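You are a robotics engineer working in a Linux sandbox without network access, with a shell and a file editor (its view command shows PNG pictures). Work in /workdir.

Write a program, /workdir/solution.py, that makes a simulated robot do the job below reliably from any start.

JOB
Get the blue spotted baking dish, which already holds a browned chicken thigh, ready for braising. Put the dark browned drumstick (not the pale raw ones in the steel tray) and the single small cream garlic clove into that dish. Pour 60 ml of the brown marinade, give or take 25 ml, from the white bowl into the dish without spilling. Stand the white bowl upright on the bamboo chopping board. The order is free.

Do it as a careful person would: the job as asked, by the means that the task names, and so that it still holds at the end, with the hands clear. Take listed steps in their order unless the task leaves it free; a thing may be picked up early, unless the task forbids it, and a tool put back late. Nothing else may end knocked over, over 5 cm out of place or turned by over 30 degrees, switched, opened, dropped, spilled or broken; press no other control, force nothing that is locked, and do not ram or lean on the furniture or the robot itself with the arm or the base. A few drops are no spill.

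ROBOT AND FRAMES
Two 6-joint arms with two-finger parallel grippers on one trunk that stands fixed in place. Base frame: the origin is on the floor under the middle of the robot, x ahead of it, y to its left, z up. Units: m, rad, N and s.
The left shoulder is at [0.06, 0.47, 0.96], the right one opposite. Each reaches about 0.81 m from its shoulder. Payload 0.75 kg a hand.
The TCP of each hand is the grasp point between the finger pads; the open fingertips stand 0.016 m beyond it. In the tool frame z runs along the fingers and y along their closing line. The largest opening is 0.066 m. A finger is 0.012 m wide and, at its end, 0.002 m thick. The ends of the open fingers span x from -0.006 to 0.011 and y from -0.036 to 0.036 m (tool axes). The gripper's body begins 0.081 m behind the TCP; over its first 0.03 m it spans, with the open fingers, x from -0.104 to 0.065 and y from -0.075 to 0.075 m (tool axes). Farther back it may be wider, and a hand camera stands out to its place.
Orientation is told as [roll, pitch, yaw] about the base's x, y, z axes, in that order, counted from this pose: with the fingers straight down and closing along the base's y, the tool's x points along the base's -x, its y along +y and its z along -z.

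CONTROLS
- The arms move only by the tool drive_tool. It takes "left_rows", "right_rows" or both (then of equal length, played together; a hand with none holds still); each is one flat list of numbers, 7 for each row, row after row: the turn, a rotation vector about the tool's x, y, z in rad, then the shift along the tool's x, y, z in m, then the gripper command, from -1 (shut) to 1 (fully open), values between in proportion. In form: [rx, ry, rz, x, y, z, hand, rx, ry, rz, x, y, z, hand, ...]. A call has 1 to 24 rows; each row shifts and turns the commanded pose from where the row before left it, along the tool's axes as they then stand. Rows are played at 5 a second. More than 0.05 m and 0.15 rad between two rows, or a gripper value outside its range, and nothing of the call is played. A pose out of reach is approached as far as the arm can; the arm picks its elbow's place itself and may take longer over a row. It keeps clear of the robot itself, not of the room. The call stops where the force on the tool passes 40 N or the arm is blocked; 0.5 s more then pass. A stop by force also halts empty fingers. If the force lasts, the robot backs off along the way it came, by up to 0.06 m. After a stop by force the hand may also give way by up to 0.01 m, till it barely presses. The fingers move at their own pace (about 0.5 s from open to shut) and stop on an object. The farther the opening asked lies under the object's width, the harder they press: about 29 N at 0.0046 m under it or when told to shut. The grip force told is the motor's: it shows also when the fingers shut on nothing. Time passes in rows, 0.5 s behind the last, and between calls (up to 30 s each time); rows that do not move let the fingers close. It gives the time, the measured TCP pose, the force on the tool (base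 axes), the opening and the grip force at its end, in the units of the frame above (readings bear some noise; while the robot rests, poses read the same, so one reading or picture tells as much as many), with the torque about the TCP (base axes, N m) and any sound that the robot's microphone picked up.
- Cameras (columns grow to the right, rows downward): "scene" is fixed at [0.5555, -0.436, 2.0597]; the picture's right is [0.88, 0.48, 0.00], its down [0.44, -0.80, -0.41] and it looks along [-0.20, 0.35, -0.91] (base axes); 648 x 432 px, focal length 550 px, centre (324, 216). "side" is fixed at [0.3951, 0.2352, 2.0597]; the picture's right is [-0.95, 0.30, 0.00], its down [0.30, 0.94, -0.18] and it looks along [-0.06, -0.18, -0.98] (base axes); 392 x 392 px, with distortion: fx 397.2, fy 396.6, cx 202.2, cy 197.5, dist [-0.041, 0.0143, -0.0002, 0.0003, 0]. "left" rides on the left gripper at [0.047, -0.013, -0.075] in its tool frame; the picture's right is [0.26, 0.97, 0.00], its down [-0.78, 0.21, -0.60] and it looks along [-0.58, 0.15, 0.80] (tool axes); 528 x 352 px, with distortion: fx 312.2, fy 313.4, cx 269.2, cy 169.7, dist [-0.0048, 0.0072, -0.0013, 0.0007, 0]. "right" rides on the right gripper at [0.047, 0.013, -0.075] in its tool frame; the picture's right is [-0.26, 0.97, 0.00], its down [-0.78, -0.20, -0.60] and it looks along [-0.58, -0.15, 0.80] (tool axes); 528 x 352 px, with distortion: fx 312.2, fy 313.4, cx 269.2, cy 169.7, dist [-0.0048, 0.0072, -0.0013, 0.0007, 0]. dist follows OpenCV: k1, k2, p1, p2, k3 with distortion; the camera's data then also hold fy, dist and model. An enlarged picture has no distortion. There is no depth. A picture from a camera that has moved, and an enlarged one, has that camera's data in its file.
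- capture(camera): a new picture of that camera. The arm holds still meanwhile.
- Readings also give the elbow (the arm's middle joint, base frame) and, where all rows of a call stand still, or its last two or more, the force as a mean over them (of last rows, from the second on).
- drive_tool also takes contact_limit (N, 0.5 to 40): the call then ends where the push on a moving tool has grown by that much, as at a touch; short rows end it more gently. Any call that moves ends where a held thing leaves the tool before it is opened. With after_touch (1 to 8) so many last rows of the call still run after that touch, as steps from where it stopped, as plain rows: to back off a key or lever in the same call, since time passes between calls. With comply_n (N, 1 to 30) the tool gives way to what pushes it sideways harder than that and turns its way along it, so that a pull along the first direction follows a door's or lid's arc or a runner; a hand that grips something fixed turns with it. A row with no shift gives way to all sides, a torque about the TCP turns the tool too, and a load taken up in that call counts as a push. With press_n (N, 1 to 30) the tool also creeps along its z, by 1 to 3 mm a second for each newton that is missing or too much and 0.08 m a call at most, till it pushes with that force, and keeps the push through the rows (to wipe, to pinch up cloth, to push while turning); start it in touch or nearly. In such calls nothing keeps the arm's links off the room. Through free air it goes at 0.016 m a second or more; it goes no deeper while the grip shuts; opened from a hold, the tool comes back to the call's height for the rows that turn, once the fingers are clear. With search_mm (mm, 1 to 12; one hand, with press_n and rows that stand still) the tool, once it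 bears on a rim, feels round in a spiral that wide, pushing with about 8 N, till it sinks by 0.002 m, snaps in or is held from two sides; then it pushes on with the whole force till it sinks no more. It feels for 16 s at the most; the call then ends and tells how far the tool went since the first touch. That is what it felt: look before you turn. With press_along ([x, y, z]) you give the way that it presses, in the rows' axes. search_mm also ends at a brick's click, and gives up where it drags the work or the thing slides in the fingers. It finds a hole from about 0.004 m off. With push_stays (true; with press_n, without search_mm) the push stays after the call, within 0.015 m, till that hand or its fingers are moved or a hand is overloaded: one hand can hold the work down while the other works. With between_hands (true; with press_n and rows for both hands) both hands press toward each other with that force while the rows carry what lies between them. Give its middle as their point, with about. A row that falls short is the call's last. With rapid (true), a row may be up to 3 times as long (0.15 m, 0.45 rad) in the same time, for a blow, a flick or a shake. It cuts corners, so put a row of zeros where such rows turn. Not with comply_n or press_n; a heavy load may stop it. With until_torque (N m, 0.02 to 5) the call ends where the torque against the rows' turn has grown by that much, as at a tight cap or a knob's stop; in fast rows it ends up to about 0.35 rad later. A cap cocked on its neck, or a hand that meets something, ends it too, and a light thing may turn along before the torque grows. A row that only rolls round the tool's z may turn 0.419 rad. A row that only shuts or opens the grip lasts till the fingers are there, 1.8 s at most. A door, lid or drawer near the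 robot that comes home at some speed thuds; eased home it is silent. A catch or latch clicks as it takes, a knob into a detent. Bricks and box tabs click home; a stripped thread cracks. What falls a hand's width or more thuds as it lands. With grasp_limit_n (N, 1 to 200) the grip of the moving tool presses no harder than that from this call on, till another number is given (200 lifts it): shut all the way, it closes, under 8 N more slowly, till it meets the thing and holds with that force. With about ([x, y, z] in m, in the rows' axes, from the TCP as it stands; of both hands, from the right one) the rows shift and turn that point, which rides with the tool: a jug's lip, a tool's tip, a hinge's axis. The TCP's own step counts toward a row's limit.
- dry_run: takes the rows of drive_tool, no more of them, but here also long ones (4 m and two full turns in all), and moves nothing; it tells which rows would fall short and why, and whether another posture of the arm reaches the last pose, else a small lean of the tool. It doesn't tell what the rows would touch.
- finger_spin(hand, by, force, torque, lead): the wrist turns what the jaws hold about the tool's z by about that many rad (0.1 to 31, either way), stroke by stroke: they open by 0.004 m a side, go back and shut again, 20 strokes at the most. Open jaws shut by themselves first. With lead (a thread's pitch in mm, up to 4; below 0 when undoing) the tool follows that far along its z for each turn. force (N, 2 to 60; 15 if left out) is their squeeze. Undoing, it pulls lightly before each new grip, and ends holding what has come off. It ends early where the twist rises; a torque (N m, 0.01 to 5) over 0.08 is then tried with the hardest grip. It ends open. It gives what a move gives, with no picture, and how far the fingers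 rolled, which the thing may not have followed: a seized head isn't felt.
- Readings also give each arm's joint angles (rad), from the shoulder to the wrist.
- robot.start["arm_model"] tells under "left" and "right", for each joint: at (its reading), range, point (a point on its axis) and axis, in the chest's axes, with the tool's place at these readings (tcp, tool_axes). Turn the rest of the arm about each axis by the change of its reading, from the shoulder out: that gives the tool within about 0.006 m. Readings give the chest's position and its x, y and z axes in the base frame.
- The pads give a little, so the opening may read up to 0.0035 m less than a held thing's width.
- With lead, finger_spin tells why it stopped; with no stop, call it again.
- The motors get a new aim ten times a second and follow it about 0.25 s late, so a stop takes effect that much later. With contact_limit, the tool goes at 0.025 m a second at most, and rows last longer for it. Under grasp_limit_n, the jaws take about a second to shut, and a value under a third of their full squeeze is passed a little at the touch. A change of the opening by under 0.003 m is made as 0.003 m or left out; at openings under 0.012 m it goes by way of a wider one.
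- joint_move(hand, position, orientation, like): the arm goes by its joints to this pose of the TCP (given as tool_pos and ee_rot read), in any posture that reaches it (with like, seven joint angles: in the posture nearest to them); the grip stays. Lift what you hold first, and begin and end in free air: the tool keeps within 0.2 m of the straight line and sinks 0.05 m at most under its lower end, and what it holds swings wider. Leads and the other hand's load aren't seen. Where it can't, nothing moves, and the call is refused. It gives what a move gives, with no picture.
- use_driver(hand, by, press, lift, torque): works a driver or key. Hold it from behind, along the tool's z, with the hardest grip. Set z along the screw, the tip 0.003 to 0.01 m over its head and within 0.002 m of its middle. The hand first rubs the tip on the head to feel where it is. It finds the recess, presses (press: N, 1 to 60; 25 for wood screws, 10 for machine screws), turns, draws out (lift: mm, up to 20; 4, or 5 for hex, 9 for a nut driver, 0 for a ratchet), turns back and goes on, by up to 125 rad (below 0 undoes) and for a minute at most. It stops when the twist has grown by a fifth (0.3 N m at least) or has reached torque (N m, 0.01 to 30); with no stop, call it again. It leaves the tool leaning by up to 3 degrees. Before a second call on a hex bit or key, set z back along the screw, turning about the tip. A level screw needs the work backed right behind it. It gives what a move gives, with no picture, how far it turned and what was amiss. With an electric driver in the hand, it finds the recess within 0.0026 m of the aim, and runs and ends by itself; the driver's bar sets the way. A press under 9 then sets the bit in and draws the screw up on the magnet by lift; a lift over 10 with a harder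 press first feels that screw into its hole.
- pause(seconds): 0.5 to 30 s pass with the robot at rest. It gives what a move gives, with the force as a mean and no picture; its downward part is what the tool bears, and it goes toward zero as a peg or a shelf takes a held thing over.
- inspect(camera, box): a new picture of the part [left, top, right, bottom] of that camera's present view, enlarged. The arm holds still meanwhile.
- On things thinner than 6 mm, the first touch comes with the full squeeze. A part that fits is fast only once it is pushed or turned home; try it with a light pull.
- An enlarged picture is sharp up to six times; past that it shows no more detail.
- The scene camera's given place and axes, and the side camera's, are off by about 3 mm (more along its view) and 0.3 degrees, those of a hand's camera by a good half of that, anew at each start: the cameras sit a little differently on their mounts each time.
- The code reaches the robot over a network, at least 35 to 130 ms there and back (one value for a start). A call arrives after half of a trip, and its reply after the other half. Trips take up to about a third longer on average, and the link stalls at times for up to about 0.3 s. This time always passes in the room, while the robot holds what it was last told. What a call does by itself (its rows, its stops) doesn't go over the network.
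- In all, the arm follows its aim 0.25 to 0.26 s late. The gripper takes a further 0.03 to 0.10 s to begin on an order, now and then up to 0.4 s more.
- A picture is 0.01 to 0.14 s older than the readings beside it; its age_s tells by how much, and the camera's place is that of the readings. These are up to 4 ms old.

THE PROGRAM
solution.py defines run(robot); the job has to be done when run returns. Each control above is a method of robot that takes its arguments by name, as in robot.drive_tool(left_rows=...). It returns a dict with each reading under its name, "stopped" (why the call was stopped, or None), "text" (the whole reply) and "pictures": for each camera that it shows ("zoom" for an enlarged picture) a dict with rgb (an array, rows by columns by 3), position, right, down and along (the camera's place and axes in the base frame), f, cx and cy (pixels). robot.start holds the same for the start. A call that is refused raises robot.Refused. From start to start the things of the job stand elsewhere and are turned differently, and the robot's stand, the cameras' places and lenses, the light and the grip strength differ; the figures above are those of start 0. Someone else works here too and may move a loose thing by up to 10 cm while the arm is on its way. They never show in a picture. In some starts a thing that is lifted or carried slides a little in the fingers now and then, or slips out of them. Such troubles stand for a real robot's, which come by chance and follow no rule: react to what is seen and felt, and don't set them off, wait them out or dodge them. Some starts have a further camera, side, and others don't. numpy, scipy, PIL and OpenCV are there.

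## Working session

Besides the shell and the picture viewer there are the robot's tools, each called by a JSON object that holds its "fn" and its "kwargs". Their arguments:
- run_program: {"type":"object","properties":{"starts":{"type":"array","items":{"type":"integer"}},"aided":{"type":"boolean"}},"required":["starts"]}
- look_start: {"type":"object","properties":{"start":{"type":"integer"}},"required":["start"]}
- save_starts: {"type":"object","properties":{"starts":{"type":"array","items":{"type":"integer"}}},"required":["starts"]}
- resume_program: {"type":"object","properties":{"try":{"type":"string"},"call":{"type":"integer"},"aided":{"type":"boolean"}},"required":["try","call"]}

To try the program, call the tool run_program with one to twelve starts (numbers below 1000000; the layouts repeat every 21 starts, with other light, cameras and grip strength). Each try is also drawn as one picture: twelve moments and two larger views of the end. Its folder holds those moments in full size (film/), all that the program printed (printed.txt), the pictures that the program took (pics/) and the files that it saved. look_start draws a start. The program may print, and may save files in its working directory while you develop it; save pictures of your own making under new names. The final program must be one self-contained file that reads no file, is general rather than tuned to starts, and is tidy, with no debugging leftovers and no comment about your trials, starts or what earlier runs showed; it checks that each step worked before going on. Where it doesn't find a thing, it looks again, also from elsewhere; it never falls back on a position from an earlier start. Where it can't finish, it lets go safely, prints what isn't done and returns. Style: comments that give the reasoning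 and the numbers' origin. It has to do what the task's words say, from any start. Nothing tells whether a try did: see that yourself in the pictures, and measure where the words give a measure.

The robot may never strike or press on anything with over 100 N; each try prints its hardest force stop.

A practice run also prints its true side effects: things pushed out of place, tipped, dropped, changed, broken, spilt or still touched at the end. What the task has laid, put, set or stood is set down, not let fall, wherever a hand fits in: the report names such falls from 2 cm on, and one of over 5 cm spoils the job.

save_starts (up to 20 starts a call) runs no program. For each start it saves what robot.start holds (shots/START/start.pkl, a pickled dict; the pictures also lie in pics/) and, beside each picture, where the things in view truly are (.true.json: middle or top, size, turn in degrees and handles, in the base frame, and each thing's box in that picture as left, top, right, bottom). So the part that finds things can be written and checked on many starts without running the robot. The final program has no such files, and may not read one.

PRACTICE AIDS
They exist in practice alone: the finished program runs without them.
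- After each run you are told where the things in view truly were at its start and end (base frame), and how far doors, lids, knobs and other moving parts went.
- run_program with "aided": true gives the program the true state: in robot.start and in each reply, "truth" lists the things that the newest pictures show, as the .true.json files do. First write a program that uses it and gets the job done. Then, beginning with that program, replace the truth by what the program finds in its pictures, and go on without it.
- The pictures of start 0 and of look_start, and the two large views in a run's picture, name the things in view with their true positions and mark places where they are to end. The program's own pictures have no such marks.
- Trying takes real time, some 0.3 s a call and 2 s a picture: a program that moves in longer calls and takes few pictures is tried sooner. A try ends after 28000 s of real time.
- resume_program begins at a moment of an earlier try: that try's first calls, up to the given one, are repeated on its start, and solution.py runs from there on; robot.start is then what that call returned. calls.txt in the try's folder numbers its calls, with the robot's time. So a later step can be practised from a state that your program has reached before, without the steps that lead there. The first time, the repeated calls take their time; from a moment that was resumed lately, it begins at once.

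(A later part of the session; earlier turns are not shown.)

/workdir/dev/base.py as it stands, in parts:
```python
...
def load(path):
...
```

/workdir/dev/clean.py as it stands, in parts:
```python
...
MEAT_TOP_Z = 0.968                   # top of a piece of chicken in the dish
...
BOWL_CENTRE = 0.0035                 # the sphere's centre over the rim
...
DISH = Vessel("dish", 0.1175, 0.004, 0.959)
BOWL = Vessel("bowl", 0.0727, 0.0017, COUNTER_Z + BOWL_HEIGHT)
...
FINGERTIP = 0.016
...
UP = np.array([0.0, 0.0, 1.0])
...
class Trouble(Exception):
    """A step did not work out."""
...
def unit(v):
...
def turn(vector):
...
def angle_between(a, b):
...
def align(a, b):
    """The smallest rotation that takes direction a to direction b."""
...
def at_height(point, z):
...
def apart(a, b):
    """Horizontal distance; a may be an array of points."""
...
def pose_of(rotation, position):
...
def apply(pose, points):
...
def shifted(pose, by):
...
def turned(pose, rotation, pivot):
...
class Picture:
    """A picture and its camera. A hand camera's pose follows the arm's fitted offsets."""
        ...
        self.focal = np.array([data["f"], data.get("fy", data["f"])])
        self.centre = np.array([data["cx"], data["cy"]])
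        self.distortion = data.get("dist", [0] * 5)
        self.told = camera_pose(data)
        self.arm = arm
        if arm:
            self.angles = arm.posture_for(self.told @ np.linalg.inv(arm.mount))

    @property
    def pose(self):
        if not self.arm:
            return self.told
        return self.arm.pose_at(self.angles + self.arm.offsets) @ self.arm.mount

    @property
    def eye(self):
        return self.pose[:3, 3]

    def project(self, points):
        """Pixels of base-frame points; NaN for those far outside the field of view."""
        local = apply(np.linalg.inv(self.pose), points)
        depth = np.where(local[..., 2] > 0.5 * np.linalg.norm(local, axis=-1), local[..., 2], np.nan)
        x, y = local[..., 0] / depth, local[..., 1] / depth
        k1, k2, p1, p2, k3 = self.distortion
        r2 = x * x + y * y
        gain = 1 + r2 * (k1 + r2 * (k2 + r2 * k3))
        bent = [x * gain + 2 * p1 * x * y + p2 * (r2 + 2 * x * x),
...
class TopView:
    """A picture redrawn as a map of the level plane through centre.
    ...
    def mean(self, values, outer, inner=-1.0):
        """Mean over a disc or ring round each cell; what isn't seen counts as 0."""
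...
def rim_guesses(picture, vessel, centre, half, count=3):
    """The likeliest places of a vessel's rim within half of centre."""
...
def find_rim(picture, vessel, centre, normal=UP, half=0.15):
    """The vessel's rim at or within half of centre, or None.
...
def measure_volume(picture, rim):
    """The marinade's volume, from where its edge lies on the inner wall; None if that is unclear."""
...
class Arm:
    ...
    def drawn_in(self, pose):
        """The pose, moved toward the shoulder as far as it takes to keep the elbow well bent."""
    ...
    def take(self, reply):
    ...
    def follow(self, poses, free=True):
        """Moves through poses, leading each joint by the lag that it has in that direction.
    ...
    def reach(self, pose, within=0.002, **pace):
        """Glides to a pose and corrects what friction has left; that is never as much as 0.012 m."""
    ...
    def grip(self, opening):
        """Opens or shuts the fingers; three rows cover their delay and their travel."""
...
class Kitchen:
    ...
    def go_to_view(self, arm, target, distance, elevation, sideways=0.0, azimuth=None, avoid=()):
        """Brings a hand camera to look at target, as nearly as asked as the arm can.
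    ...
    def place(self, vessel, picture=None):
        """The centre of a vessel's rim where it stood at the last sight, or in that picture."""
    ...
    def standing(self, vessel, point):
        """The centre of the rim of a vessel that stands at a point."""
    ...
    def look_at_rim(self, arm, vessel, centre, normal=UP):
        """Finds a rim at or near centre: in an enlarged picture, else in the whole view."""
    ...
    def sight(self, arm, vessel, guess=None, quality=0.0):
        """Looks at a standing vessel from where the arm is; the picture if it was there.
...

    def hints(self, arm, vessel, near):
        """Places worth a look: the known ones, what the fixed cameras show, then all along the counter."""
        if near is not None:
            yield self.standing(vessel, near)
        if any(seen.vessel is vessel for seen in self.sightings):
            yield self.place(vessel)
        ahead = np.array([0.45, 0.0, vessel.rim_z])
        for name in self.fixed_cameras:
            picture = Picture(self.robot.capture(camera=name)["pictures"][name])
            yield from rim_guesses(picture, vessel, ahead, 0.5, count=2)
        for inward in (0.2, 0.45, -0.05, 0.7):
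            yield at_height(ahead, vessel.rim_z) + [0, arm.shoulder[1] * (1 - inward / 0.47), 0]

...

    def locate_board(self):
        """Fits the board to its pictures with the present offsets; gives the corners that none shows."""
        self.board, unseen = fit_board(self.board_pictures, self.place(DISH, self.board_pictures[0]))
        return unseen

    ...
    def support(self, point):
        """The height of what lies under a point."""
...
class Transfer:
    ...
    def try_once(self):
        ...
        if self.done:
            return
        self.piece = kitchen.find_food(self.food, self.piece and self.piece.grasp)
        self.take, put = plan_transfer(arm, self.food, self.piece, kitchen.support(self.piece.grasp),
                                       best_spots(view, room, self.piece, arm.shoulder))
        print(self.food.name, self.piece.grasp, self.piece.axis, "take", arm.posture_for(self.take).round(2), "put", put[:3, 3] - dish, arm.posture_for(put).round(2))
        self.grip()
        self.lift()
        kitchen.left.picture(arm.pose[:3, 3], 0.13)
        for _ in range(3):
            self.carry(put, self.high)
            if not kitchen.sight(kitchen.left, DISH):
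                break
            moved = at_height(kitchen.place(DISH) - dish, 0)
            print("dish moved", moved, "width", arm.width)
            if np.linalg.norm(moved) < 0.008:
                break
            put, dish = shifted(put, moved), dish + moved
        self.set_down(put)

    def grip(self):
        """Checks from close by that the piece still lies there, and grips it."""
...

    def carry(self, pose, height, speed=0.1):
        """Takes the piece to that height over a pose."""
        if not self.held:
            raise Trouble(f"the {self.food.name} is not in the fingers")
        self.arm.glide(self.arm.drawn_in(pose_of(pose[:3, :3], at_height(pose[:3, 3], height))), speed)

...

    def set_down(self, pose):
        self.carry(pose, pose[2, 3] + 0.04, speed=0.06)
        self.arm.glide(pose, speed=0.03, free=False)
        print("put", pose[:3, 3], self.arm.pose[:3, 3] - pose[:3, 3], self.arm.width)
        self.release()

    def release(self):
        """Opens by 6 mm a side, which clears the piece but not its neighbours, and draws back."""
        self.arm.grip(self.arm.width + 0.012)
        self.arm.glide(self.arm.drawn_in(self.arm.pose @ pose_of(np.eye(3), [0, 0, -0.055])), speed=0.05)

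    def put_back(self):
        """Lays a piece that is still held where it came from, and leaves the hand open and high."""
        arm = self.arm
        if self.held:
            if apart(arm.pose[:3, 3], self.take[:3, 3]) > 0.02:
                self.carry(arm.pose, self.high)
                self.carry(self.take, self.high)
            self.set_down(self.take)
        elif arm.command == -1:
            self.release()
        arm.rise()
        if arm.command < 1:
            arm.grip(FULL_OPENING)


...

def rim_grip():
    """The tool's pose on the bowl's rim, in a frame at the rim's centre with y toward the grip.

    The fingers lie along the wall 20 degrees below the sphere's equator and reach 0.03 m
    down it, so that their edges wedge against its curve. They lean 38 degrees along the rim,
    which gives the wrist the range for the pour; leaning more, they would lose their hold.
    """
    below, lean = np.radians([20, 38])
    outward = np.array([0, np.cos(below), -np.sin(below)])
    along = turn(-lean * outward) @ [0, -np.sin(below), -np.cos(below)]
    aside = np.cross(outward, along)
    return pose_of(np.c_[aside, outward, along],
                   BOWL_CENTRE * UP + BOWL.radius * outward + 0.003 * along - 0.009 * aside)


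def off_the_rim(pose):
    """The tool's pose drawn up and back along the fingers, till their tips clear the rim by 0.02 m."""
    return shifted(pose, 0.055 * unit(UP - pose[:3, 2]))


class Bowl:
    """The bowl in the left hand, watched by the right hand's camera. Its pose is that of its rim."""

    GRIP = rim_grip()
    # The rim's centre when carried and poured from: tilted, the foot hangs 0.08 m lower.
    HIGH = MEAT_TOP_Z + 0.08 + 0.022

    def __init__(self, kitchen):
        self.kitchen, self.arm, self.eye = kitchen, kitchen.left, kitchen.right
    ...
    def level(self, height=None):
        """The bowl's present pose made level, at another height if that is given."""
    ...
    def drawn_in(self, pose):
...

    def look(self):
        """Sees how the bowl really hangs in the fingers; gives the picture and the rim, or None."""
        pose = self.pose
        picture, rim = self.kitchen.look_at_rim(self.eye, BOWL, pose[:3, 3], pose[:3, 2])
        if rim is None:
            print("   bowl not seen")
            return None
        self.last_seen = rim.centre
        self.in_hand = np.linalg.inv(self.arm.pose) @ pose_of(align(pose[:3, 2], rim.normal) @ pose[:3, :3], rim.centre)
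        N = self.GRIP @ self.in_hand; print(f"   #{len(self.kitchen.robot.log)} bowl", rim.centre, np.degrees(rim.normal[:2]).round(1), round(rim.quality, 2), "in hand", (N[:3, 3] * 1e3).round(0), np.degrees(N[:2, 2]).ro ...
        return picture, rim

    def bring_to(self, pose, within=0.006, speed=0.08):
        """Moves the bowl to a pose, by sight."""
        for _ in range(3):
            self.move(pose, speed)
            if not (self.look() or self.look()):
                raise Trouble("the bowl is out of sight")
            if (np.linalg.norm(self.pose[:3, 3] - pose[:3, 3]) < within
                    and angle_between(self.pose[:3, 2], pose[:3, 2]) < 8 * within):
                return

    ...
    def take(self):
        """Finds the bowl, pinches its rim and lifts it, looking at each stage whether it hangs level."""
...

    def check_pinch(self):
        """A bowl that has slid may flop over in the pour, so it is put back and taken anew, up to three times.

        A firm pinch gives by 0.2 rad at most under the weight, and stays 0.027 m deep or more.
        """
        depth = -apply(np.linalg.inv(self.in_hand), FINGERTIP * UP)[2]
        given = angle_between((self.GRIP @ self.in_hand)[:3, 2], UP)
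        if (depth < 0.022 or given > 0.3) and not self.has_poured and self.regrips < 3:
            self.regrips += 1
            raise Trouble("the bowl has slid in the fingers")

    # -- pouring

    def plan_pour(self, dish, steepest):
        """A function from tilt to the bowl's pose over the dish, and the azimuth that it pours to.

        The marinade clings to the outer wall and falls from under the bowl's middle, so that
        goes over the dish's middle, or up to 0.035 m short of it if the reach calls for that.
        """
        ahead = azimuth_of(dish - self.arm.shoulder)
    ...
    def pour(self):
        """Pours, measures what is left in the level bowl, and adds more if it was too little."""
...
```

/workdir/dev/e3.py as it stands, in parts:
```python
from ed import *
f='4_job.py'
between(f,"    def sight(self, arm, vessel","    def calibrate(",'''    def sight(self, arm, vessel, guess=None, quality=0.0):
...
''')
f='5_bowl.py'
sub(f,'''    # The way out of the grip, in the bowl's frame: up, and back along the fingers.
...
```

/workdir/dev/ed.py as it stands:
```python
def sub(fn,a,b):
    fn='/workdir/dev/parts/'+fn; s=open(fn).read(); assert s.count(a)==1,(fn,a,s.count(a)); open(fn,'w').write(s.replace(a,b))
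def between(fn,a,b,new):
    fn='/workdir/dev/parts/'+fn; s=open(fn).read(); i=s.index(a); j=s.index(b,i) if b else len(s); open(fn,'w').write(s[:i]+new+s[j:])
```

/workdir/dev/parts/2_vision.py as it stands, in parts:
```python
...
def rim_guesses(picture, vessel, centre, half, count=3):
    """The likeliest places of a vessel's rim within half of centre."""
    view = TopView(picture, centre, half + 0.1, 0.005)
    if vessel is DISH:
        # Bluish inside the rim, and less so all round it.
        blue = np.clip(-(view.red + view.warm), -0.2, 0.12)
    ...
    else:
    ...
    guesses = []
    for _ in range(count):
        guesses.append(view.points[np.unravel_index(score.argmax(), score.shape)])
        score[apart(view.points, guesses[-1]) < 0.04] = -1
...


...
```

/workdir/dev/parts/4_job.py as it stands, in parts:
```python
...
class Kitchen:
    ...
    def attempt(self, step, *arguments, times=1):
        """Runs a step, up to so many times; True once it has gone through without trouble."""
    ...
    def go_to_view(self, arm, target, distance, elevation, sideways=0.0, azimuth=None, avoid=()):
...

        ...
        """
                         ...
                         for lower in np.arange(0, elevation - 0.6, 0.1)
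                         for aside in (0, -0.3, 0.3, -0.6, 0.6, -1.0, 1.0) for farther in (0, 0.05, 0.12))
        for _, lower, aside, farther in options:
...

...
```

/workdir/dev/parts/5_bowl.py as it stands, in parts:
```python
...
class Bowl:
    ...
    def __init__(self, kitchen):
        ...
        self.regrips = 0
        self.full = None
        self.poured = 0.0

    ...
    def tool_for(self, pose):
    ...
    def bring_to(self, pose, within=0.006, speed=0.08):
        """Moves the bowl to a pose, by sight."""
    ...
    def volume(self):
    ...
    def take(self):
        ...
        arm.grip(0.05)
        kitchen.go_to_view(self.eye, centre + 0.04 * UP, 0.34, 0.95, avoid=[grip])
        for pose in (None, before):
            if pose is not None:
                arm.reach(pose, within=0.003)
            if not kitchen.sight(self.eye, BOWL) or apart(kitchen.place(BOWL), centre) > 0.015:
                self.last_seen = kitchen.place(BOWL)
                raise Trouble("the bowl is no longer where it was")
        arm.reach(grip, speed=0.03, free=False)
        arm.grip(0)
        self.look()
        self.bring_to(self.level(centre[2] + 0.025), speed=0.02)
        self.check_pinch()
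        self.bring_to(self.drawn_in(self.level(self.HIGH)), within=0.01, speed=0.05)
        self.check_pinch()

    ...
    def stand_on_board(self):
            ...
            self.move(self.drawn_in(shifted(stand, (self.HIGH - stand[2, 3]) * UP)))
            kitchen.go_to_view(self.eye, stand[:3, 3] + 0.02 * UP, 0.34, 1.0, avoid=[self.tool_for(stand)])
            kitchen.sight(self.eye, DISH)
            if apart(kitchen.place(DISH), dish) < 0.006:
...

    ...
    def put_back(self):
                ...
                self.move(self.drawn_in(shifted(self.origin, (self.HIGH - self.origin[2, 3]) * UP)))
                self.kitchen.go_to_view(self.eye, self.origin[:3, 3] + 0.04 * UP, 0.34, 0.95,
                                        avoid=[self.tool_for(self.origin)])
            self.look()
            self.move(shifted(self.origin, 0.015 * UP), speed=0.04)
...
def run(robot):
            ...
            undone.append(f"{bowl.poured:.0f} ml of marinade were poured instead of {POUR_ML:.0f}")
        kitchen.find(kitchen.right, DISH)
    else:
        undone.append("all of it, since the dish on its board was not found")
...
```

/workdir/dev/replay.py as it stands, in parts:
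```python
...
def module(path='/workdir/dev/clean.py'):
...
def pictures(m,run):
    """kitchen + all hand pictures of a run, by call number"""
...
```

View /workdir/dev/v.png

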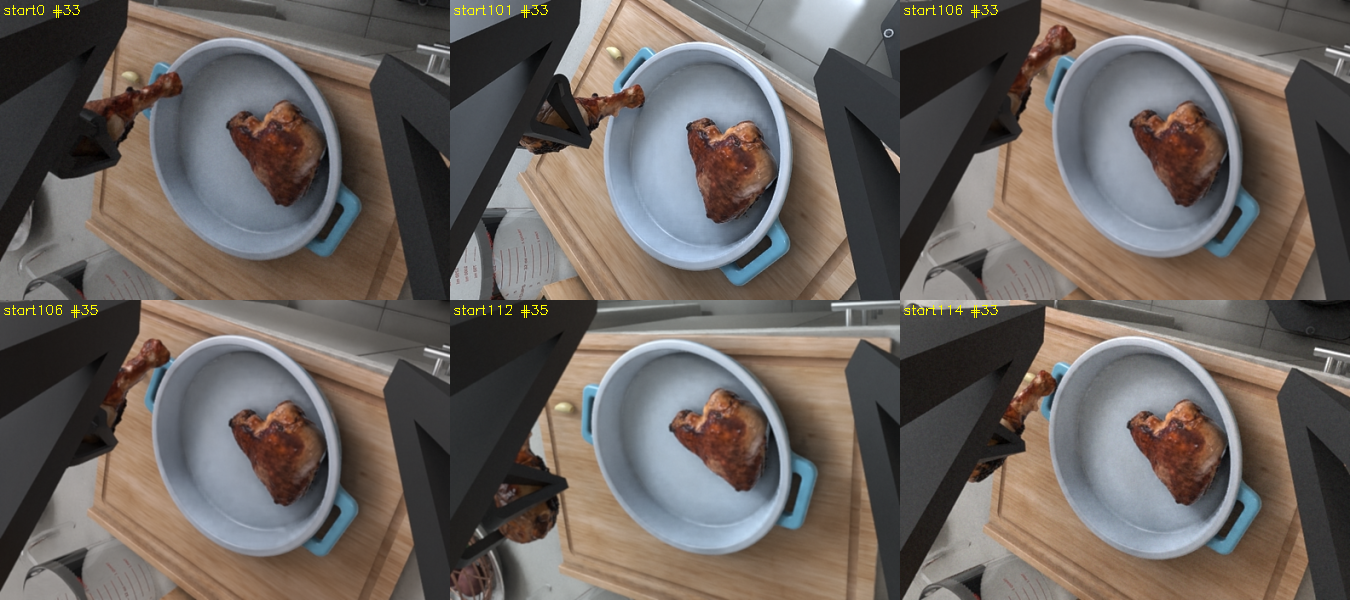

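```bash
cd /workdir/dev; cat > e5.py <<'E'
from ed import *
between('5_bowl.py','def rim_grip():','class Bowl:','''def rim_grip():
    """The tool's pose on the bowl's rim, in a frame at the rim's centre with y toward the grip.

    The fingers lie along the wall 26 degrees below the sphere's equator and reach 0.045 m down
    it. The bowl's weight pries them open only at under 0.023 m, so it may slide and still hang
    level. They lean 38 degrees along the rim, which gives the wrist the range for the pour.
    """
    below, lean = np.radians([26, 38])
    outward = np.array([0, np.cos(below), -np.sin(below)])
    along = turn(-lean * outward) @ [0, -np.sin(below), -np.cos(below)]
    aside = np.cross(outward, along)
    return pose_of(np.c_[aside, outward, along],
                   BOWL_CENTRE * UP + BOWL.radius * outward + 0.017 * along - 0.010 * aside)


def off_the_rim(pose):
    """The tool's pose drawn up and back along the fingers, till their tips clear the rim by 0.02 m."""
    return shifted(pose, 0.075 * unit(UP - pose[:3, 2]))


''')
between('5_bowl.py','    def look(self):','    def bring_to','''    def look(self):
        """Sees how the bowl really hangs in the fingers; gives the picture and the rim, or None."""
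        pose = self.pose
        picture, rim = self.kitchen.look_at_rim(self.eye, BOWL, pose[:3, 3], pose[:3, 2])
        # A bowl that has slid hangs lower, and has swung down round the fingers.
        for swing in (0.0, 0.35, 0.7, 1.0):
            swung = turned(shifted(pose, -0.02 * UP), turn(swing * pose[:3, 0]), self.arm.pose[:3, 3])
            rim = rim or find_rim(picture, BOWL, swung[:3, 3], swung[:3, 2], 0.05)
        if rim is None:
            print("   bowl not seen")  #D
            return None
        self.last_seen = rim.centre
        self.in_hand = np.linalg.inv(self.arm.pose) @ pose_of(align(pose[:3, 2], rim.normal) @ pose[:3, :3], rim.centre)
        N = self.GRIP @ self.in_hand; print(f"   #{len(self.kitchen.robot.log)} bowl", rim.centre, np.degrees(rim.normal[:2]).round(1), round(rim.quality, 2), "in hand", (N[:3, 3] * 1e3).round(0), np.degrees(N[:2, 2]).round(1), "w", self.arm.width, "V", round(measure_volume(picture, rim) or 0), "D", round(-1e3 * apply(np.linalg.inv(self.in_hand), FINGERTIP * UP)[2]))  #D
        return picture, rim

''')
between('5_bowl.py','    def check_pinch(self):','    # -- pouring','''    def check_pinch(self):
        """A bowl that has slid could not slide again, so it is put back and taken anew, up to three times.

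        A firm pinch gives by 0.25 rad at most under the weight, and stays 0.038 m deep or more.
        """
        depth = -apply(np.linalg.inv(self.in_hand), FINGERTIP * UP)[2]
        given = angle_between((self.GRIP @ self.in_hand)[:3, 2], UP)
        if (depth < 0.033 or given > 0.4) and not self.has_poured and self.regrips < 3:
            self.regrips += 1
            raise Trouble("the bowl has slid in the fingers")

''')
between('4_job.py','    @property\n    def high(self):','    def carry(self','''    @property
    def length(self):
        """From the fingers to the piece's far end."""
        return apart(self.piece.outline, self.piece.grasp).max()

    @property
    def high(self):
        """From here the piece clears the rim and the meat even if it has swung down in the fingers."""
        return MEAT_TOP_Z + max(self.length, 0.035) + 0.005

''')
between('4_job.py','    def set_down(self, pose):','    def release(self):','''    def way_down(self, pose):
        """An arc to a pose, round the place of the piece's far end.

        If that end has swung down, it lands there and the piece turns level again;
        lowered straight, it would jam and be pushed out of the fingers.
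        """
        far_end = unit(at_height(pose[:3, :3] @ self.take[:3, :3].T @ -self.piece.axis, 0))
        lying = np.arcsin(min((pose[2, 3] - self.kitchen.support(pose[:3, 3])) / self.length, 1))
        t = np.linspace(1, 0, 3 + int(10 * (np.pi / 2 - lying)))
        return [shifted(pose, self.length * ((np.sin(a) - np.sin(lying)) * UP + (np.cos(lying) - np.cos(a)) * far_end))
                for a in lying + (np.pi / 2 - lying) * t * t * (3 - 2 * t)]

    def set_down(self, pose):
        way = self.way_down(pose)
        self.carry(way[0], way[0][2, 3] + 0.015, speed=0.06)
        self.arm.follow([self.arm.drawn_in(step) for step in [shifted(way[0], 0.007 * UP)] + way], free=False)
        print("put", pose[:3, 3], self.arm.pose[:3, 3] - pose[:3, 3], self.arm.width)  #D
        self.release()

''')
sub('4_job.py','''            self.carry(put, self.high)
''','''            self.carry(self.way_down(put)[0], self.high)
''')
sub('4_job.py','''        kitchen.left.picture(arm.pose[:3, 3], 0.13)
''','')
sub('4_job.py','''                self.carry(self.take, self.high)
''','''                self.carry(self.way_down(self.take)[0], self.high)
''')
E
python3 e5.py; cd parts; sed -i -E '/^\s*print\((self\.food\.name|"close"|"at"|"width"|"dish moved"|"pour plan"|"tilt"|"poured"|"stand"|"board")/ s/$/  #D/' 4_job.py 5_bowl.py; grep -n "#D" *.py | cut -c1-90; cd ..; cat > build.sh <<'E'
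#!/bin/bash
cd /workdir/dev/parts
cat 1_head.py 2_vision.py 3_arm.py 4_job.py 5_bowl.py > /workdir/dev/clean.py
if [ "$1" = final ]; then grep -v '#D$' /workdir/dev/clean.py > /workdir/solution.py; else cat /workdir/dev/clean.py $1 dev_tail.py > /workdir/solution.py; fi
python3 -m py_compile /workdir/solution.py && wc -l /workdir/dev/clean.py
E
./build.sh; sed -n 1,200p ../runs/018_start113/log.txt | grep -B6 -A6 nowhere | cut -c1-200; tail -20 ../runs/018_start108/log.txt | cut -c1-200
```

```text
4_job.py:327:        print(self.food.name, self.piece.grasp, self.piece.axis, "take", arm.
4_job.py:335:            print("dish moved", moved, "width", arm.width)  #D
4_job.py:350:        print("close", again and again.grasp - piece.grasp)  #D
4_job.py:363:        print("at", arm.pose[:3, 3] - self.take[:3, 3])  #D
4_job.py:365:        print("width", arm.width)  #D
4_job.py:404:        print("put", pose[:3, 3], self.arm.pose[:3, 3] - pose[:3, 3], self.ar
5_bowl.py:75:            print("   bowl not seen")  #D
5_bowl.py:79:        N = self.GRIP @ self.in_hand; print(f"   #{len(self.kitchen.robot.log
5_bowl.py:175:        print("pour plan", best, merit(best))  #D
5_bowl.py:221:                print("tilt", np.degrees(tilt).round(1), self.poured)  #D
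5_bowl.py:236:            print("poured", self.poured, "of", self.full)  #D
5_bowl.py:266:                print("stand", spots[index] - dish, room[index], azimuth_of(
5_bowl.py:358:        print("board", kitchen.board[:3, 3] - kitchen.place(DISH), azimuth_o
1558 /workdir/dev/clean.py
at [-0.      0.0017  0.0005]
width 0.0118
   #57 sight left dish q0.78 raw [ 0.3974 -0.0978  0.9592] [0.  0.3] fit [ 0.3969 -0.0973  0.9591] [0.  0.3] off [-0.3  0.1 -0.   1.5  0.2  0.4]
dish moved [0.0001 0.     0.    ] width 0.0118
put [ 0.3408 -0.1373  0.942 ] [-0.0006  0.0005 -0.0007] 0.0118
   #65 sight right dish q1.00 raw [ 0.3963 -0.097   0.9598] [-0.2  0.4] fit [ 0.3965 -0.0968  0.9597] [-0.2  0.3] off [ 0.3  0.3  0.3 -0.1 -0.  -3.6]
the bowl is nowhere to be seen
   #84 sight left bowl q0.99 raw [0.3728 0.3294 0.9703] [3.2 0.1] fit [0.375  0.3289 0.9692] [ 3. -0.] off [-0.4  0.1  0.1  1.7 -0.5  0.3]
   #86 sight left bowl q0.84 raw [0.368  0.3304 0.9667] [1.8 1.6] fit [0.3772 0.331  0.9662] [0.3 0.9] off [-1.1  0.  -0.1  2.3 -1.5 -1.2]
   #88 sight left bowl q0.97 raw [0.3774 0.3294 0.9685] [-0.4 -1.3] fit [0.3766 0.3294 0.9679] [-0.2 -1.2] off [-1.   0.   0.   2.1 -1.5 -1.1]
   #92 sight right bowl q0.97 raw [0.3769 0.3269 0.9664] [0.4 0.1] fit [0.3764 0.3275 0.9672] [0.3 0. ] off [-0.2  0.4  0.  -0.2  0.2 -3.7]
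   #94 sight right bowl q0.90 raw [0.3769 0.3274 0.9678] [0.3 0.1] fit [0.3769 0.3275 0.968 ] [0.3 0.1] off [-0.2  0.4  0.  -0.2  0.2 -3.7]
   #97 bowl [0.3782 0.3268 0.9682] [1.3 0. ] 0.83 in hand [ 2. -1.  1.] [1.  0.6] w 0.0112 V 146
   REFUSED joint_move it found no way there; nothing moved
the bowl is no longer where it was
   #83 sight left bowl q1.00 raw [0.5015 0.3584 0.9684] [ 1.1 -2.1] fit [0.5023 0.3579 0.9682] [ 1.  -2.1] off [ 0.9  0.2  0.1 -2.7  0.2 -0.4]
   REFUSED joint_move it found no way there; nothing moved
the bowl is no longer where it was
   #91 sight left bowl q1.00 raw [0.5025 0.3581 0.9682] [ 0.9 -2. ] fit [0.5033 0.3577 0.9681] [ 0.8 -1.9] off [ 0.9  0.3  0.2 -2.8  0.1 -0.3]
   REFUSED joint_move it found no way there; nothing moved
the bowl is no longer where it was
   #99 sight left bowl q0.99 raw [0.5035 0.3578 0.9681] [ 1.  -1.8] fit [0.5043 0.3574 0.968 ] [ 0.9 -1.6] off [ 1.   0.3  0.2 -2.9 -0.1 -0.2]
   REFUSED joint_move it found no way there; nothing moved
the bowl is no longer where it was
   #107 sight left bowl q1.00 raw [0.5041 0.3568 0.9683] [ 0.8 -2. ] fit [0.5049 0.3564 0.9682] [ 0.7 -1.8] off [ 1.1  0.3  0.3 -3.1 -0.2 -0.1]
   REFUSED joint_move it found no way there; nothing moved
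the bowl is no longer where it was
   #115 sight left bowl q1.00 raw [0.5049 0.3566 0.9679] [ 0.5 -1.8] fit [0.5055 0.3563 0.9679] [ 0.4 -1.6] off [ 1.2  0.3  0.4 -3.3 -0.3  0. ]
   REFUSED joint_move it found no way there; nothing moved
the bowl is no longer where it was
   #122 sight right dish q0.93 raw [ 0.4561 -0.0555  0.9595] [0.  0.6] fit [ 0.4565 -0.055   0.9594] [0.  0.5] off [ 0.1  0.   0.6 -2.1 -1.8  0.7]
Not done: the bowl is not seen standing on the board; 0 ml of marinade were poured instead of 60
calls 125 time 137.1 cpu 3.823908082
```

```bash
cd /workdir/dev; sed -n 64,85p ../runs/018_start113/calls.txt | tr '\n' ';'; python3 - <<'E'
import pickle
st,rec=pickle.load(open('/workdir/runs/018_start113/rec.pkl','rb'))
print(list(st['pictures']))
for i in range(65,84):
    n,k,r=rec[i]; print(i+1,n,{a:(b if a!='like' else '') for a,b in k.items() if a in('camera','hand','box')},r.get('left_tool_pos') if n=='joint_move' else '')
E
python3 pic.py 4 220 018_start113:67,69,70,71,73,74,76,77,79,80,82,84
```

```text
64 76.7 s joint_move;65 76.8 s inspect;66 78.9 s joint_move;67 79.0 s capture;68 79.1 s capture;69 80.5 s joint_move;70 80.6 s inspect;71 81.3 s capture;72 83.8 s joint_move;73 83.9 s inspect;74 84.7 s capture;75 87.5 s joint_move;76 87.6 s inspect;77 88.3 s capture;78 91.5 s joint_move;79 91.6 s inspect;80 92.4 s capture;81 93.8 s joint_move;82 93.9 s capture;83 96.3 s joint_move;84 96.4 s inspect;85 98.8 s joint_move;['scene', 'right', 'left', 'side']
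66 joint_move {'hand': 'right'} [0.2823, 0.0645, 1.214]
67 capture {'camera': 'side'} 
68 capture {'camera': 'scene'} 
69 joint_move {'hand': 'left'} [0.4163, 0.2677, 1.1655]
70 inspect {'camera': 'left', 'box': [119, 75, 378, 334]} 
71 capture {'camera': 'left'} 
72 joint_move {'hand': 'left'} [0.438, 0.0207, 1.1588]
73 inspect {'camera': 'left', 'box': [103, 58, 388, 342]} 
74 capture {'camera': 'left'} 
75 joint_move {'hand': 'left'} [0.4189, 0.5004, 1.1612]
76 inspect {'camera': 'left', 'box': [113, 73, 376, 336]} 
77 capture {'camera': 'left'} 
78 joint_move {'hand': 'left'} [0.3572, -0.0852, 1.2331]
79 inspect {'camera': 'left', 'box': [145, 103, 336, 293]} 
80 capture {'camera': 'left'} 
81 joint_move {'hand': 'right'} [0.3574, -0.0857, 1.2335]
82 capture {'camera': 'side'} 
83 joint_move {'hand': 'left'} [0.3357, 0.3266, 1.1613]
84 inspect {'camera': 'left', 'box': [112, 73, 375, 336]} 
```

View /workdir/dev/v.png

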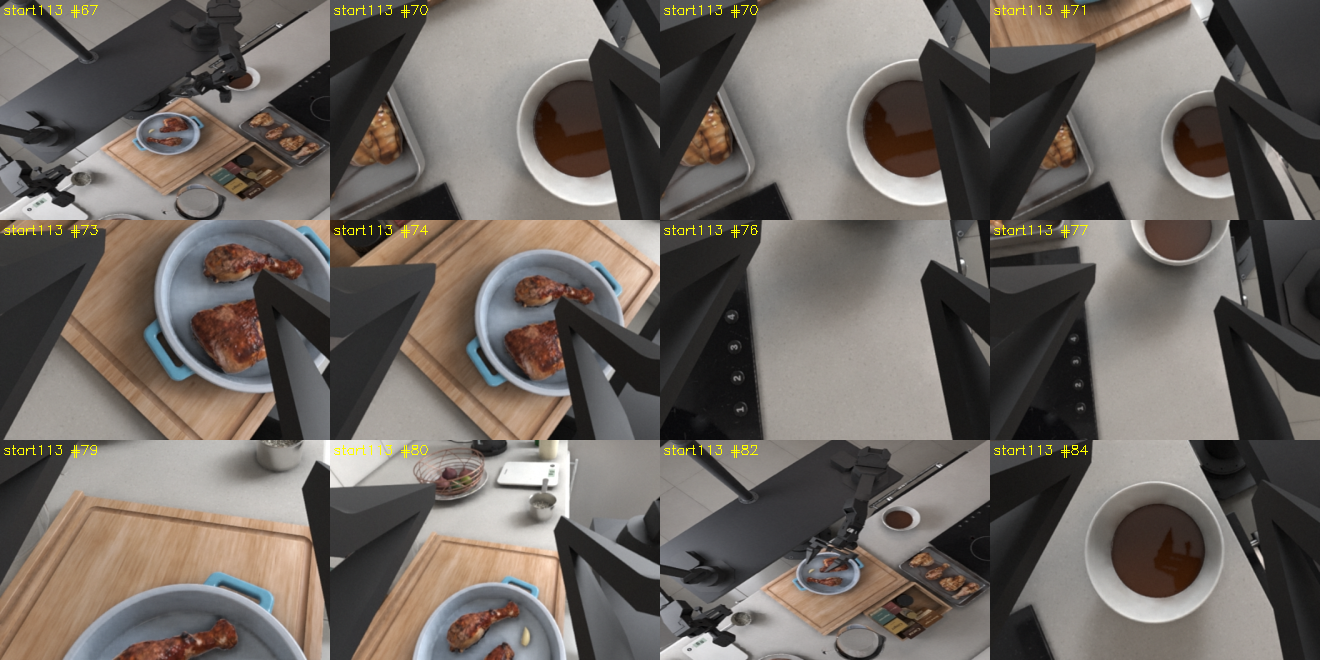

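```bash
cd /workdir/dev; cat > e6.py <<'E'
from ed import *
between('4_job.py','    def hints(self, arm, vessel, near):','    def locate_board','''    def overviews(self):
        """The fixed cameras' new pictures, then their first ones, in which the arms hide other places."""
        for name in self.fixed_cameras:
            yield Picture(self.robot.capture(camera=name)["pictures"][name])
        for name in self.fixed_cameras:
            yield Picture(self.robot.start["pictures"][name])

    def hints(self, arm, vessel, near):
        """Places worth a look: the known ones, what the fixed cameras show, then all along the counter."""
        if near is not None:
            yield self.standing(vessel, near)
        if any(seen.vessel is vessel for seen in self.sightings):
            yield self.place(vessel)
        ahead = np.array([0.45, 0.0, vessel.rim_z])
        for picture in self.overviews():
            yield from rim_guesses(picture, vessel, ahead, 0.5, count=2)
        for inward in (0.2, 0.45, -0.05, 0.7):
            yield ahead + [0, arm.shoulder[1] - np.sign(arm.shoulder[1]) * inward, 0]

    def find(self, arm, vessel, distance=0.32, near=None):
        """Searches for a vessel and ends looking down on it; returns that picture."""
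        for hint in self.hints(arm, vessel, near):
            for _ in range(3):
                # From afar the dish with its meat looks much like the bowl.
                if vessel is BOWL and apart(hint, self.place(DISH)) < DISH.radius:
                    break
                if not self.go_to_view(arm, hint, distance, 1.45):
                    break
                picture = self.sight(arm, vessel, hint, quality=0.65)
                # Off the middle of the picture a finger may hide too much of it, so that is looked at again.
                guesses = [self.place(vessel)] if picture else rim_guesses(arm.picture(), vessel, hint, 0.25, count=1)
                if picture and apart(guesses[0], hint) < 0.05:
                    return picture
                if not guesses or apart(guesses[0], hint) < 0.02:
                    break
                hint = guesses[0]
        raise Trouble(f"the {vessel.name} is nowhere to be seen")

''')
sub('4_job.py','''        for name in self.fixed_cameras:
            picture = Picture(self.robot.capture(camera=name)["pictures"][name])
            piece =''','''        for picture in self.overviews():
            piece =''')
E
python3 e6.py; cat > t23.py <<'E'
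from replay import *
import cv2
m=module()
src=open('clean.py').read()
# print scores of the best guesses in hand pictures and fixed pictures
def scores(picture, vessel, centre, half):
    view = m.TopView(picture, centre, half + 0.1, 0.005)
    if vessel is m.DISH:
        blue = np.clip(-(view.red + view.warm), -0.2, 0.12)
        inside = view.mean(blue, 0.12, 0.085)
        score = np.minimum(inside - view.mean(blue, 0.155, 0.125), 3 * inside + 0.05)
    else:
        lower = m.TopView(picture, centre - 0.04 * m.UP, half + 0.1, 0.005)
        white = (np.abs(view.red) < 0.12) & (view.light > 4.3)
        brown = (lower.red > 0.1) & (lower.light < 4.7)
        score = lower.mean(brown, 0.055) * view.mean(white, 0.085, 0.065) ** 3
    o=[]
    for _ in range(2):
        p=view.points[np.unravel_index(score.argmax(), score.shape)]; o.append((p[:2].round(2).tolist(),round(float(score.max()),3))); score[m.apart(view.points,p)<.04]=-1
    return o
k,P=pictures(m,'018_start113')
for c in (67,68,71,74,77,80,82):
    p=P[c]; ctr=np.r_[p.eye[:2],.968] if p.arm else np.array([.45,0,.968]); h=.25 if p.arm else .5
    print(c,'bowl',scores(p,m.BOWL,ctr,h),'dish',scores(p,m.DISH,ctr,h))
import glob,pickle,json
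for d in sorted(glob.glob('/workdir/shots/*'))[:24]:
    st=pickle.load(open(d+'/start.pkl','rb'))
    for n in ('side','scene'):
        if n in st['pictures']:
            p=m.Picture(st['pictures'][n]); print(d[-3:],n,scores(p,m.BOWL,np.array([.45,0,.968]),.5),scores(p,m.DISH,np.array([.45,0,.959]),.5))
E
./build.sh; python3 t23.py
```

```text
1567 /workdir/dev/clean.py
67 bowl [([0.4, -0.06], 0.379), ([0.41, -0.14], 0.278)] dish [([0.4, -0.1], 0.201), ([0.22, -0.06], 0.036)]
68 bowl [([0.39, -0.08], 0.334), ([0.36, 0.0], 0.287)] dish [([0.4, -0.12], 0.173), ([0.24, -0.12], 0.044)]
71 bowl [([0.4, 0.31], 0.234), ([0.36, 0.31], 0.18)] dish [([0.38, -0.05], 0.039), ([0.66, 0.13], 0.037)]
74 bowl [([0.41, -0.11], 0.17), ([0.39, -0.05], 0.103)] dish [([0.39, -0.08], 0.173), ([0.62, 0.17], 0.035)]
77 bowl [([0.39, 0.36], 0.137), ([0.41, 0.4], 0.056)] dish [([0.25, 0.46], 0.026), ([0.35, 0.21], 0.025)]
80 bowl [([0.41, -0.13], 0.161), ([0.43, -0.09], 0.044)] dish [([0.39, -0.09], 0.117), ([0.17, -0.25], 0.04)]
82 bowl [([0.37, 0.33], 0.947), ([0.37, 0.29], 0.333)] dish [([0.4, -0.1], 0.189), ([0.34, -0.03], 0.068)]
s/0 side [([0.4, 0.34], 0.998), ([0.44, 0.04], 0.418)] [([0.45, 0.0], 0.202), ([0.43, 0.04], 0.084)]
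s/0 scene [([0.41, 0.34], 0.781), ([0.44, 0.04], 0.53)] [([0.45, 0.0], 0.231), ([0.43, 0.04], 0.088)]
s/1 side [([0.44, 0.36], 0.925), ([0.44, 0.04], 0.624)] [([0.45, 0.0], 0.226), ([0.43, 0.04], 0.087)]
s/1 scene [([0.46, 0.36], 0.637), ([0.44, 0.06], 0.367)] [([0.46, 0.03], 0.13), ([0.44, 0.0], 0.059)]
/10 side [([0.42, 0.29], 0.885), ([0.4, -0.06], 0.58)] [([0.4, -0.1], 0.191), ([0.38, -0.06], 0.085)]
/10 scene [([0.38, 0.06], 0.65), ([0.38, 0.02], 0.476)] [([0.4, -0.16], 0.114), ([0.4, -0.1], 0.112)]
/11 side [([0.42, 0.34], 0.784), ([0.44, -0.01], 0.588)] [([0.45, -0.04], 0.199), ([0.43, -0.01], 0.079)]
/11 scene [([0.57, -0.3], 0.384), ([0.42, -0.04], 0.334)] [([0.46, -0.02], 0.149), ([0.44, -0.06], 0.101)]
/12 side [([0.46, 0.38], 0.923), ([0.44, -0.01], 0.605)] [([0.45, -0.04], 0.2), ([0.43, -0.01], 0.076)]
/12 scene [([0.57, -0.28], 0.402), ([0.58, -0.22], 0.376)] [([0.48, 0.0], 0.113), ([0.46, -0.04], 0.088)]
/13 side [([0.38, 0.22], 0.945), ([0.39, -0.06], 0.556)] [([0.4, -0.1], 0.189), ([0.38, -0.07], 0.081)]
/13 scene [([0.53, -0.32], 0.388), ([0.32, 0.22], 0.361)] [([0.43, -0.04], 0.039), ([0.76, 0.31], 0.037)]
/14 side [([0.48, 0.33], 0.91), ([0.44, -0.02], 0.591)] [([0.45, -0.05], 0.206), ([0.43, -0.02], 0.076)]
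/14 scene [([0.46, -0.06], 0.414), ([0.54, -0.3], 0.382)] [([0.44, 0.0], 0.174), ([0.44, -0.04], 0.129)]
/15 side [([0.41, 0.41], 0.945), ([0.44, 0.04], 0.486)] [([0.45, 0.0], 0.203), ([0.47, 0.04], 0.102)]
/15 scene [([0.96, 0.3], 0.621), ([0.78, 0.33], 0.614)] [([0.44, 0.0], 0.144), ([0.39, -0.07], 0.13)]
/16 side [([0.45, 0.3], 0.908), ([0.44, -0.0], 0.576)] [([0.46, -0.04], 0.205), ([0.46, -0.0], 0.084)]
/16 scene [([0.42, 0.04], 0.359), ([0.44, -0.04], 0.324)] [([0.46, -0.07], 0.166), ([0.44, -0.04], 0.074)]
/17 side [([0.4, 0.32], 0.913), ([0.44, -0.01], 0.558)] [([0.45, -0.05], 0.204), ([0.43, -0.02], 0.077)]
/17 scene [([0.64, 0.24], 0.272), ([0.54, 0.08], 0.254)] [([0.48, -0.11], 0.112), ([0.46, -0.06], 0.105)]
/18 side [([0.4, 0.36], 0.935), ([0.4, -0.01], 0.558)] [([0.4, -0.05], 0.193), ([0.38, -0.02], 0.086)]
/18 scene [([0.38, 0.1], 0.444), ([0.38, 0.06], 0.386)] [([0.39, -0.04], 0.122), ([0.4, -0.09], 0.116)]
/19 side [([0.43, 0.3], 0.928), ([0.4, -0.01], 0.561)] [([0.4, -0.05], 0.2), ([0.38, -0.02], 0.077)]
/19 scene [([0.97, 0.34], 0.483), ([0.4, 0.09], 0.417)] [([0.4, -0.06], 0.158), ([0.39, -0.1], 0.096)]
s/2 side [([0.39, 0.3], 0.97), ([0.39, 0.04], 0.426)] [([0.4, 0.0], 0.19), ([0.38, 0.04], 0.092)]
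s/2 scene [([0.5, 0.09], 0.223), ([0.44, 0.12], 0.217)] [([0.4, -0.02], 0.108), ([0.42, -0.06], 0.099)]
/20 side [([0.36, 0.31], 0.925), ([0.39, 0.04], 0.587)] [([0.4, 0.0], 0.202), ([0.38, 0.04], 0.075)]
/20 scene [([0.4, 0.02], 0.344), ([0.6, 0.26], 0.225)] [([0.4, -0.01], 0.158), ([0.42, -0.04], 0.062)]
/21 side [([0.4, 0.33], 0.776), ([0.44, 0.04], 0.569)] [([0.44, 0.0], 0.167), ([0.42, 0.04], 0.069)]
/21 scene [([0.57, -0.26], 0.412), ([0.58, -0.22], 0.327)] [([0.47, 0.03], 0.142), ([0.45, -0.0], 0.109)]
/22 side [([0.44, 0.36], 0.95), ([0.44, 0.04], 0.564)] [([0.45, 0.0], 0.193), ([0.43, 0.04], 0.073)]
/22 scene [([0.57, -0.26], 0.483), ([0.58, -0.22], 0.384)] [([0.46, 0.04], 0.125), ([0.44, 0.0], 0.108)]
/23 side [([0.39, 0.3], 0.91), ([0.4, 0.04], 0.483)] [([0.4, 0.0], 0.199), ([0.38, 0.04], 0.084)]
/23 scene [([0.4, 0.02], 0.312), ([0.61, 0.24], 0.242)] [([0.4, -0.0], 0.119), ([0.38, 0.03], 0.055)]
/24 side [([0.5, 0.36], 0.975), ([0.44, -0.01], 0.614)] [([0.45, -0.05], 0.212), ([0.43, -0.02], 0.085)]
/24 scene [([0.44, -0.02], 0.351), ([0.46, 0.43], 0.282)] [([0.45, -0.05], 0.16), ([0.43, -0.02], 0.068)]
/25 side [([0.49, 0.26], 0.935), ([0.44, -0.06], 0.584)] [([0.45, -0.1], 0.195), ([0.47, -0.06], 0.092)]
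/25 scene [([0.57, -0.36], 0.453), ([0.6, -0.36], 0.381)] [([0.46, -0.07], 0.127), ([0.44, -0.1], 0.097)]
/26 side [([0.37, 0.34], 0.565), ([0.4, 0.04], 0.525)] [([0.4, 0.0], 0.2), ([0.16, -0.18], 0.039)]
/26 scene [([0.52, -0.2], 0.346), ([0.37, 0.35], 0.334)] [([0.42, 0.04], 0.112), ([0.4, 0.0], 0.07)]
/27 side [([0.45, 0.27], 0.995), ([0.39, -0.06], 0.568)] [([0.4, -0.1], 0.148), ([0.23, -0.09], 0.038)]
/27 scene [([0.4, -0.09], 0.362), ([0.62, 0.12], 0.202)] [([0.4, -0.12], 0.141), ([0.38, -0.08], 0.076)]
/28 side [([0.44, 0.35], 0.931), ([0.4, 0.04], 0.588)] [([0.4, 0.0], 0.212), ([0.38, 0.04], 0.081)]
/28 scene [([0.44, 0.36], 0.41), ([0.36, 0.02], 0.357)] [([0.42, 0.03], 0.121), ([0.4, -0.0], 0.089)]
/29 side [([0.38, 0.33], 0.819), ([0.38, 0.29], 0.27)] [([0.4, -0.1], 0.181), ([0.42, -0.06], 0.089)]
/29 scene [([0.51, -0.36], 0.41), ([0.53, -0.33], 0.337)] [([0.42, -0.07], 0.126), ([0.4, -0.1], 0.109)]
s/3 side [([0.5, 0.36], 0.897), ([0.44, -0.01], 0.598)] [([0.44, -0.04], 0.201), ([0.42, -0.01], 0.076)]
s/3 scene [([0.55, 0.06], 0.215), ([0.63, 0.22], 0.197)] [([0.49, -0.11], 0.113), ([0.46, -0.06], 0.113)]
```

```bash
cd /workdir/dev; cat > e7.py <<'E'
from ed import *
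sub('2_vision.py','''    for _ in range(count):
        guesses.append(''','''    # Even half hidden, a vessel scores 0.1 or more.
    while len(guesses) < count and score.max() > 0.07:
        guesses.append(''')
sub('4_job.py','''                guesses = [self.place(vessel)] if picture else rim_guesses(arm.picture(), vessel, hint, 0.25, count=1)
''','''                guesses = [self.place(vessel)] if picture else rim_guesses(arm.picture(), vessel, hint, 0.25)
''')
sub('4_job.py','''for farther in (0, 0.05, 0.12))''','''for farther in (0, 0.05, 0.12, 0.2))''')
sub('5_bowl.py','''        kitchen.go_to_view(self.eye, centre + 0.04 * UP, 0.34, 0.95, avoid=[grip])
        for pose in (None, before):
            if pose is not None:
                arm.reach(pose, within=0.003)
            if not kitchen.sight(self.eye, BOWL) or apart(kitchen.place(BOWL), centre) > 0.015:
                self.last_seen = kitchen.place(BOWL)
                raise Trouble("the bowl is no longer where it was")
        arm.reach(grip, speed=0.03, free=False)
        arm.grip(0)
        self.look()
''','''        self.watch(self.origin)
        self.check_place()
        arm.reach(before, within=0.003)
        self.check_place()
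        arm.reach(grip, speed=0.03, free=False)
        arm.grip(0)
        self.look()
''')
sub('5_bowl.py','''    def check_pinch(self):''','''    def watch(self, pose):
        """Brings the other hand's camera to where it shows the bowl at and over a pose."""
        if not self.kitchen.go_to_view(self.eye, pose[:3, 3] + 0.03 * UP, 0.34, 0.95, avoid=[self.tool_for(pose)]):
            raise Trouble("there is no place to watch the bowl from")

    def check_place(self):
        """The fingers open wide enough for a bowl that is 0.015 m off its place."""
        seen = self.kitchen.sight(self.eye, BOWL)
        self.last_seen = self.kitchen.place(BOWL)
        if not seen or apart(self.last_seen, self.origin[:3, 3]) > 0.015:
            raise Trouble("the bowl is no longer where it was")
        self.at_first = self.at_first or measure_volume(seen, self.kitchen.rim_in(seen))

    def check_pinch(self):''')
sub('5_bowl.py','''            kitchen.go_to_view(self.eye, stand[:3, 3] + 0.02 * UP, 0.34, 1.0, avoid=[self.tool_for(stand)])
''','''            self.watch(stand)
''')
sub('5_bowl.py','''                self.kitchen.go_to_view(self.eye, self.origin[:3, 3] + 0.04 * UP, 0.34, 0.95,
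                                        avoid=[self.tool_for(self.origin)])
''','''                self.kitchen.attempt(self.watch, self.origin)
''')
sub('5_bowl.py','''        self.at_first = self.at_first or measure_volume(seen, self.kitchen.rim_in(seen))
''','')
sub('5_bowl.py','''        self.bring_to(self.level(centre[2] + 0.025), speed=0.02)
        self.check_pinch()
''','''        self.bring_to(self.level(centre[2] + 0.025), speed=0.02)
        self.at_first = self.at_first or self.volume()
        self.check_pinch()
''')
sub('5_bowl.py','''        self.full = None
''','''        self.at_first = self.full = None     # its volume when first lifted, and over the dish
''')
sub('5_bowl.py','''        kitchen.find(kitchen.right, DISH)
''','''        # Two measures of one volume differ by 15 ml at most.
        if bowl.full and bowl.at_first - bowl.full > 15:
            undone.append(f"about {bowl.at_first - bowl.full:.0f} ml were spilt on the way to the dish")
        kitchen.find(kitchen.right, DISH)  #D
''')
E
python3 e7.py; ./build.sh; python3 - <<'E'
import pickle,glob
print([ (d[-3:],'side' in pickle.load(open(d+'/start.pkl','rb'))['pictures']) for d in sorted(glob.glob('/workdir/shots/*'))if 'side' not in pickle.load(open(d+'/start.pkl','rb'))['pictures']], len(glob.glob('/workdir/shots/*')))
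import os
print([d for d in sorted(glob.glob('/workdir/runs/01[78]*')) if 'side' not in pickle.load(open(d+'/rec.pkl','rb'))[0]['pictures']])
E
```

```text
1580 /workdir/dev/clean.py
[] 40
[]
```

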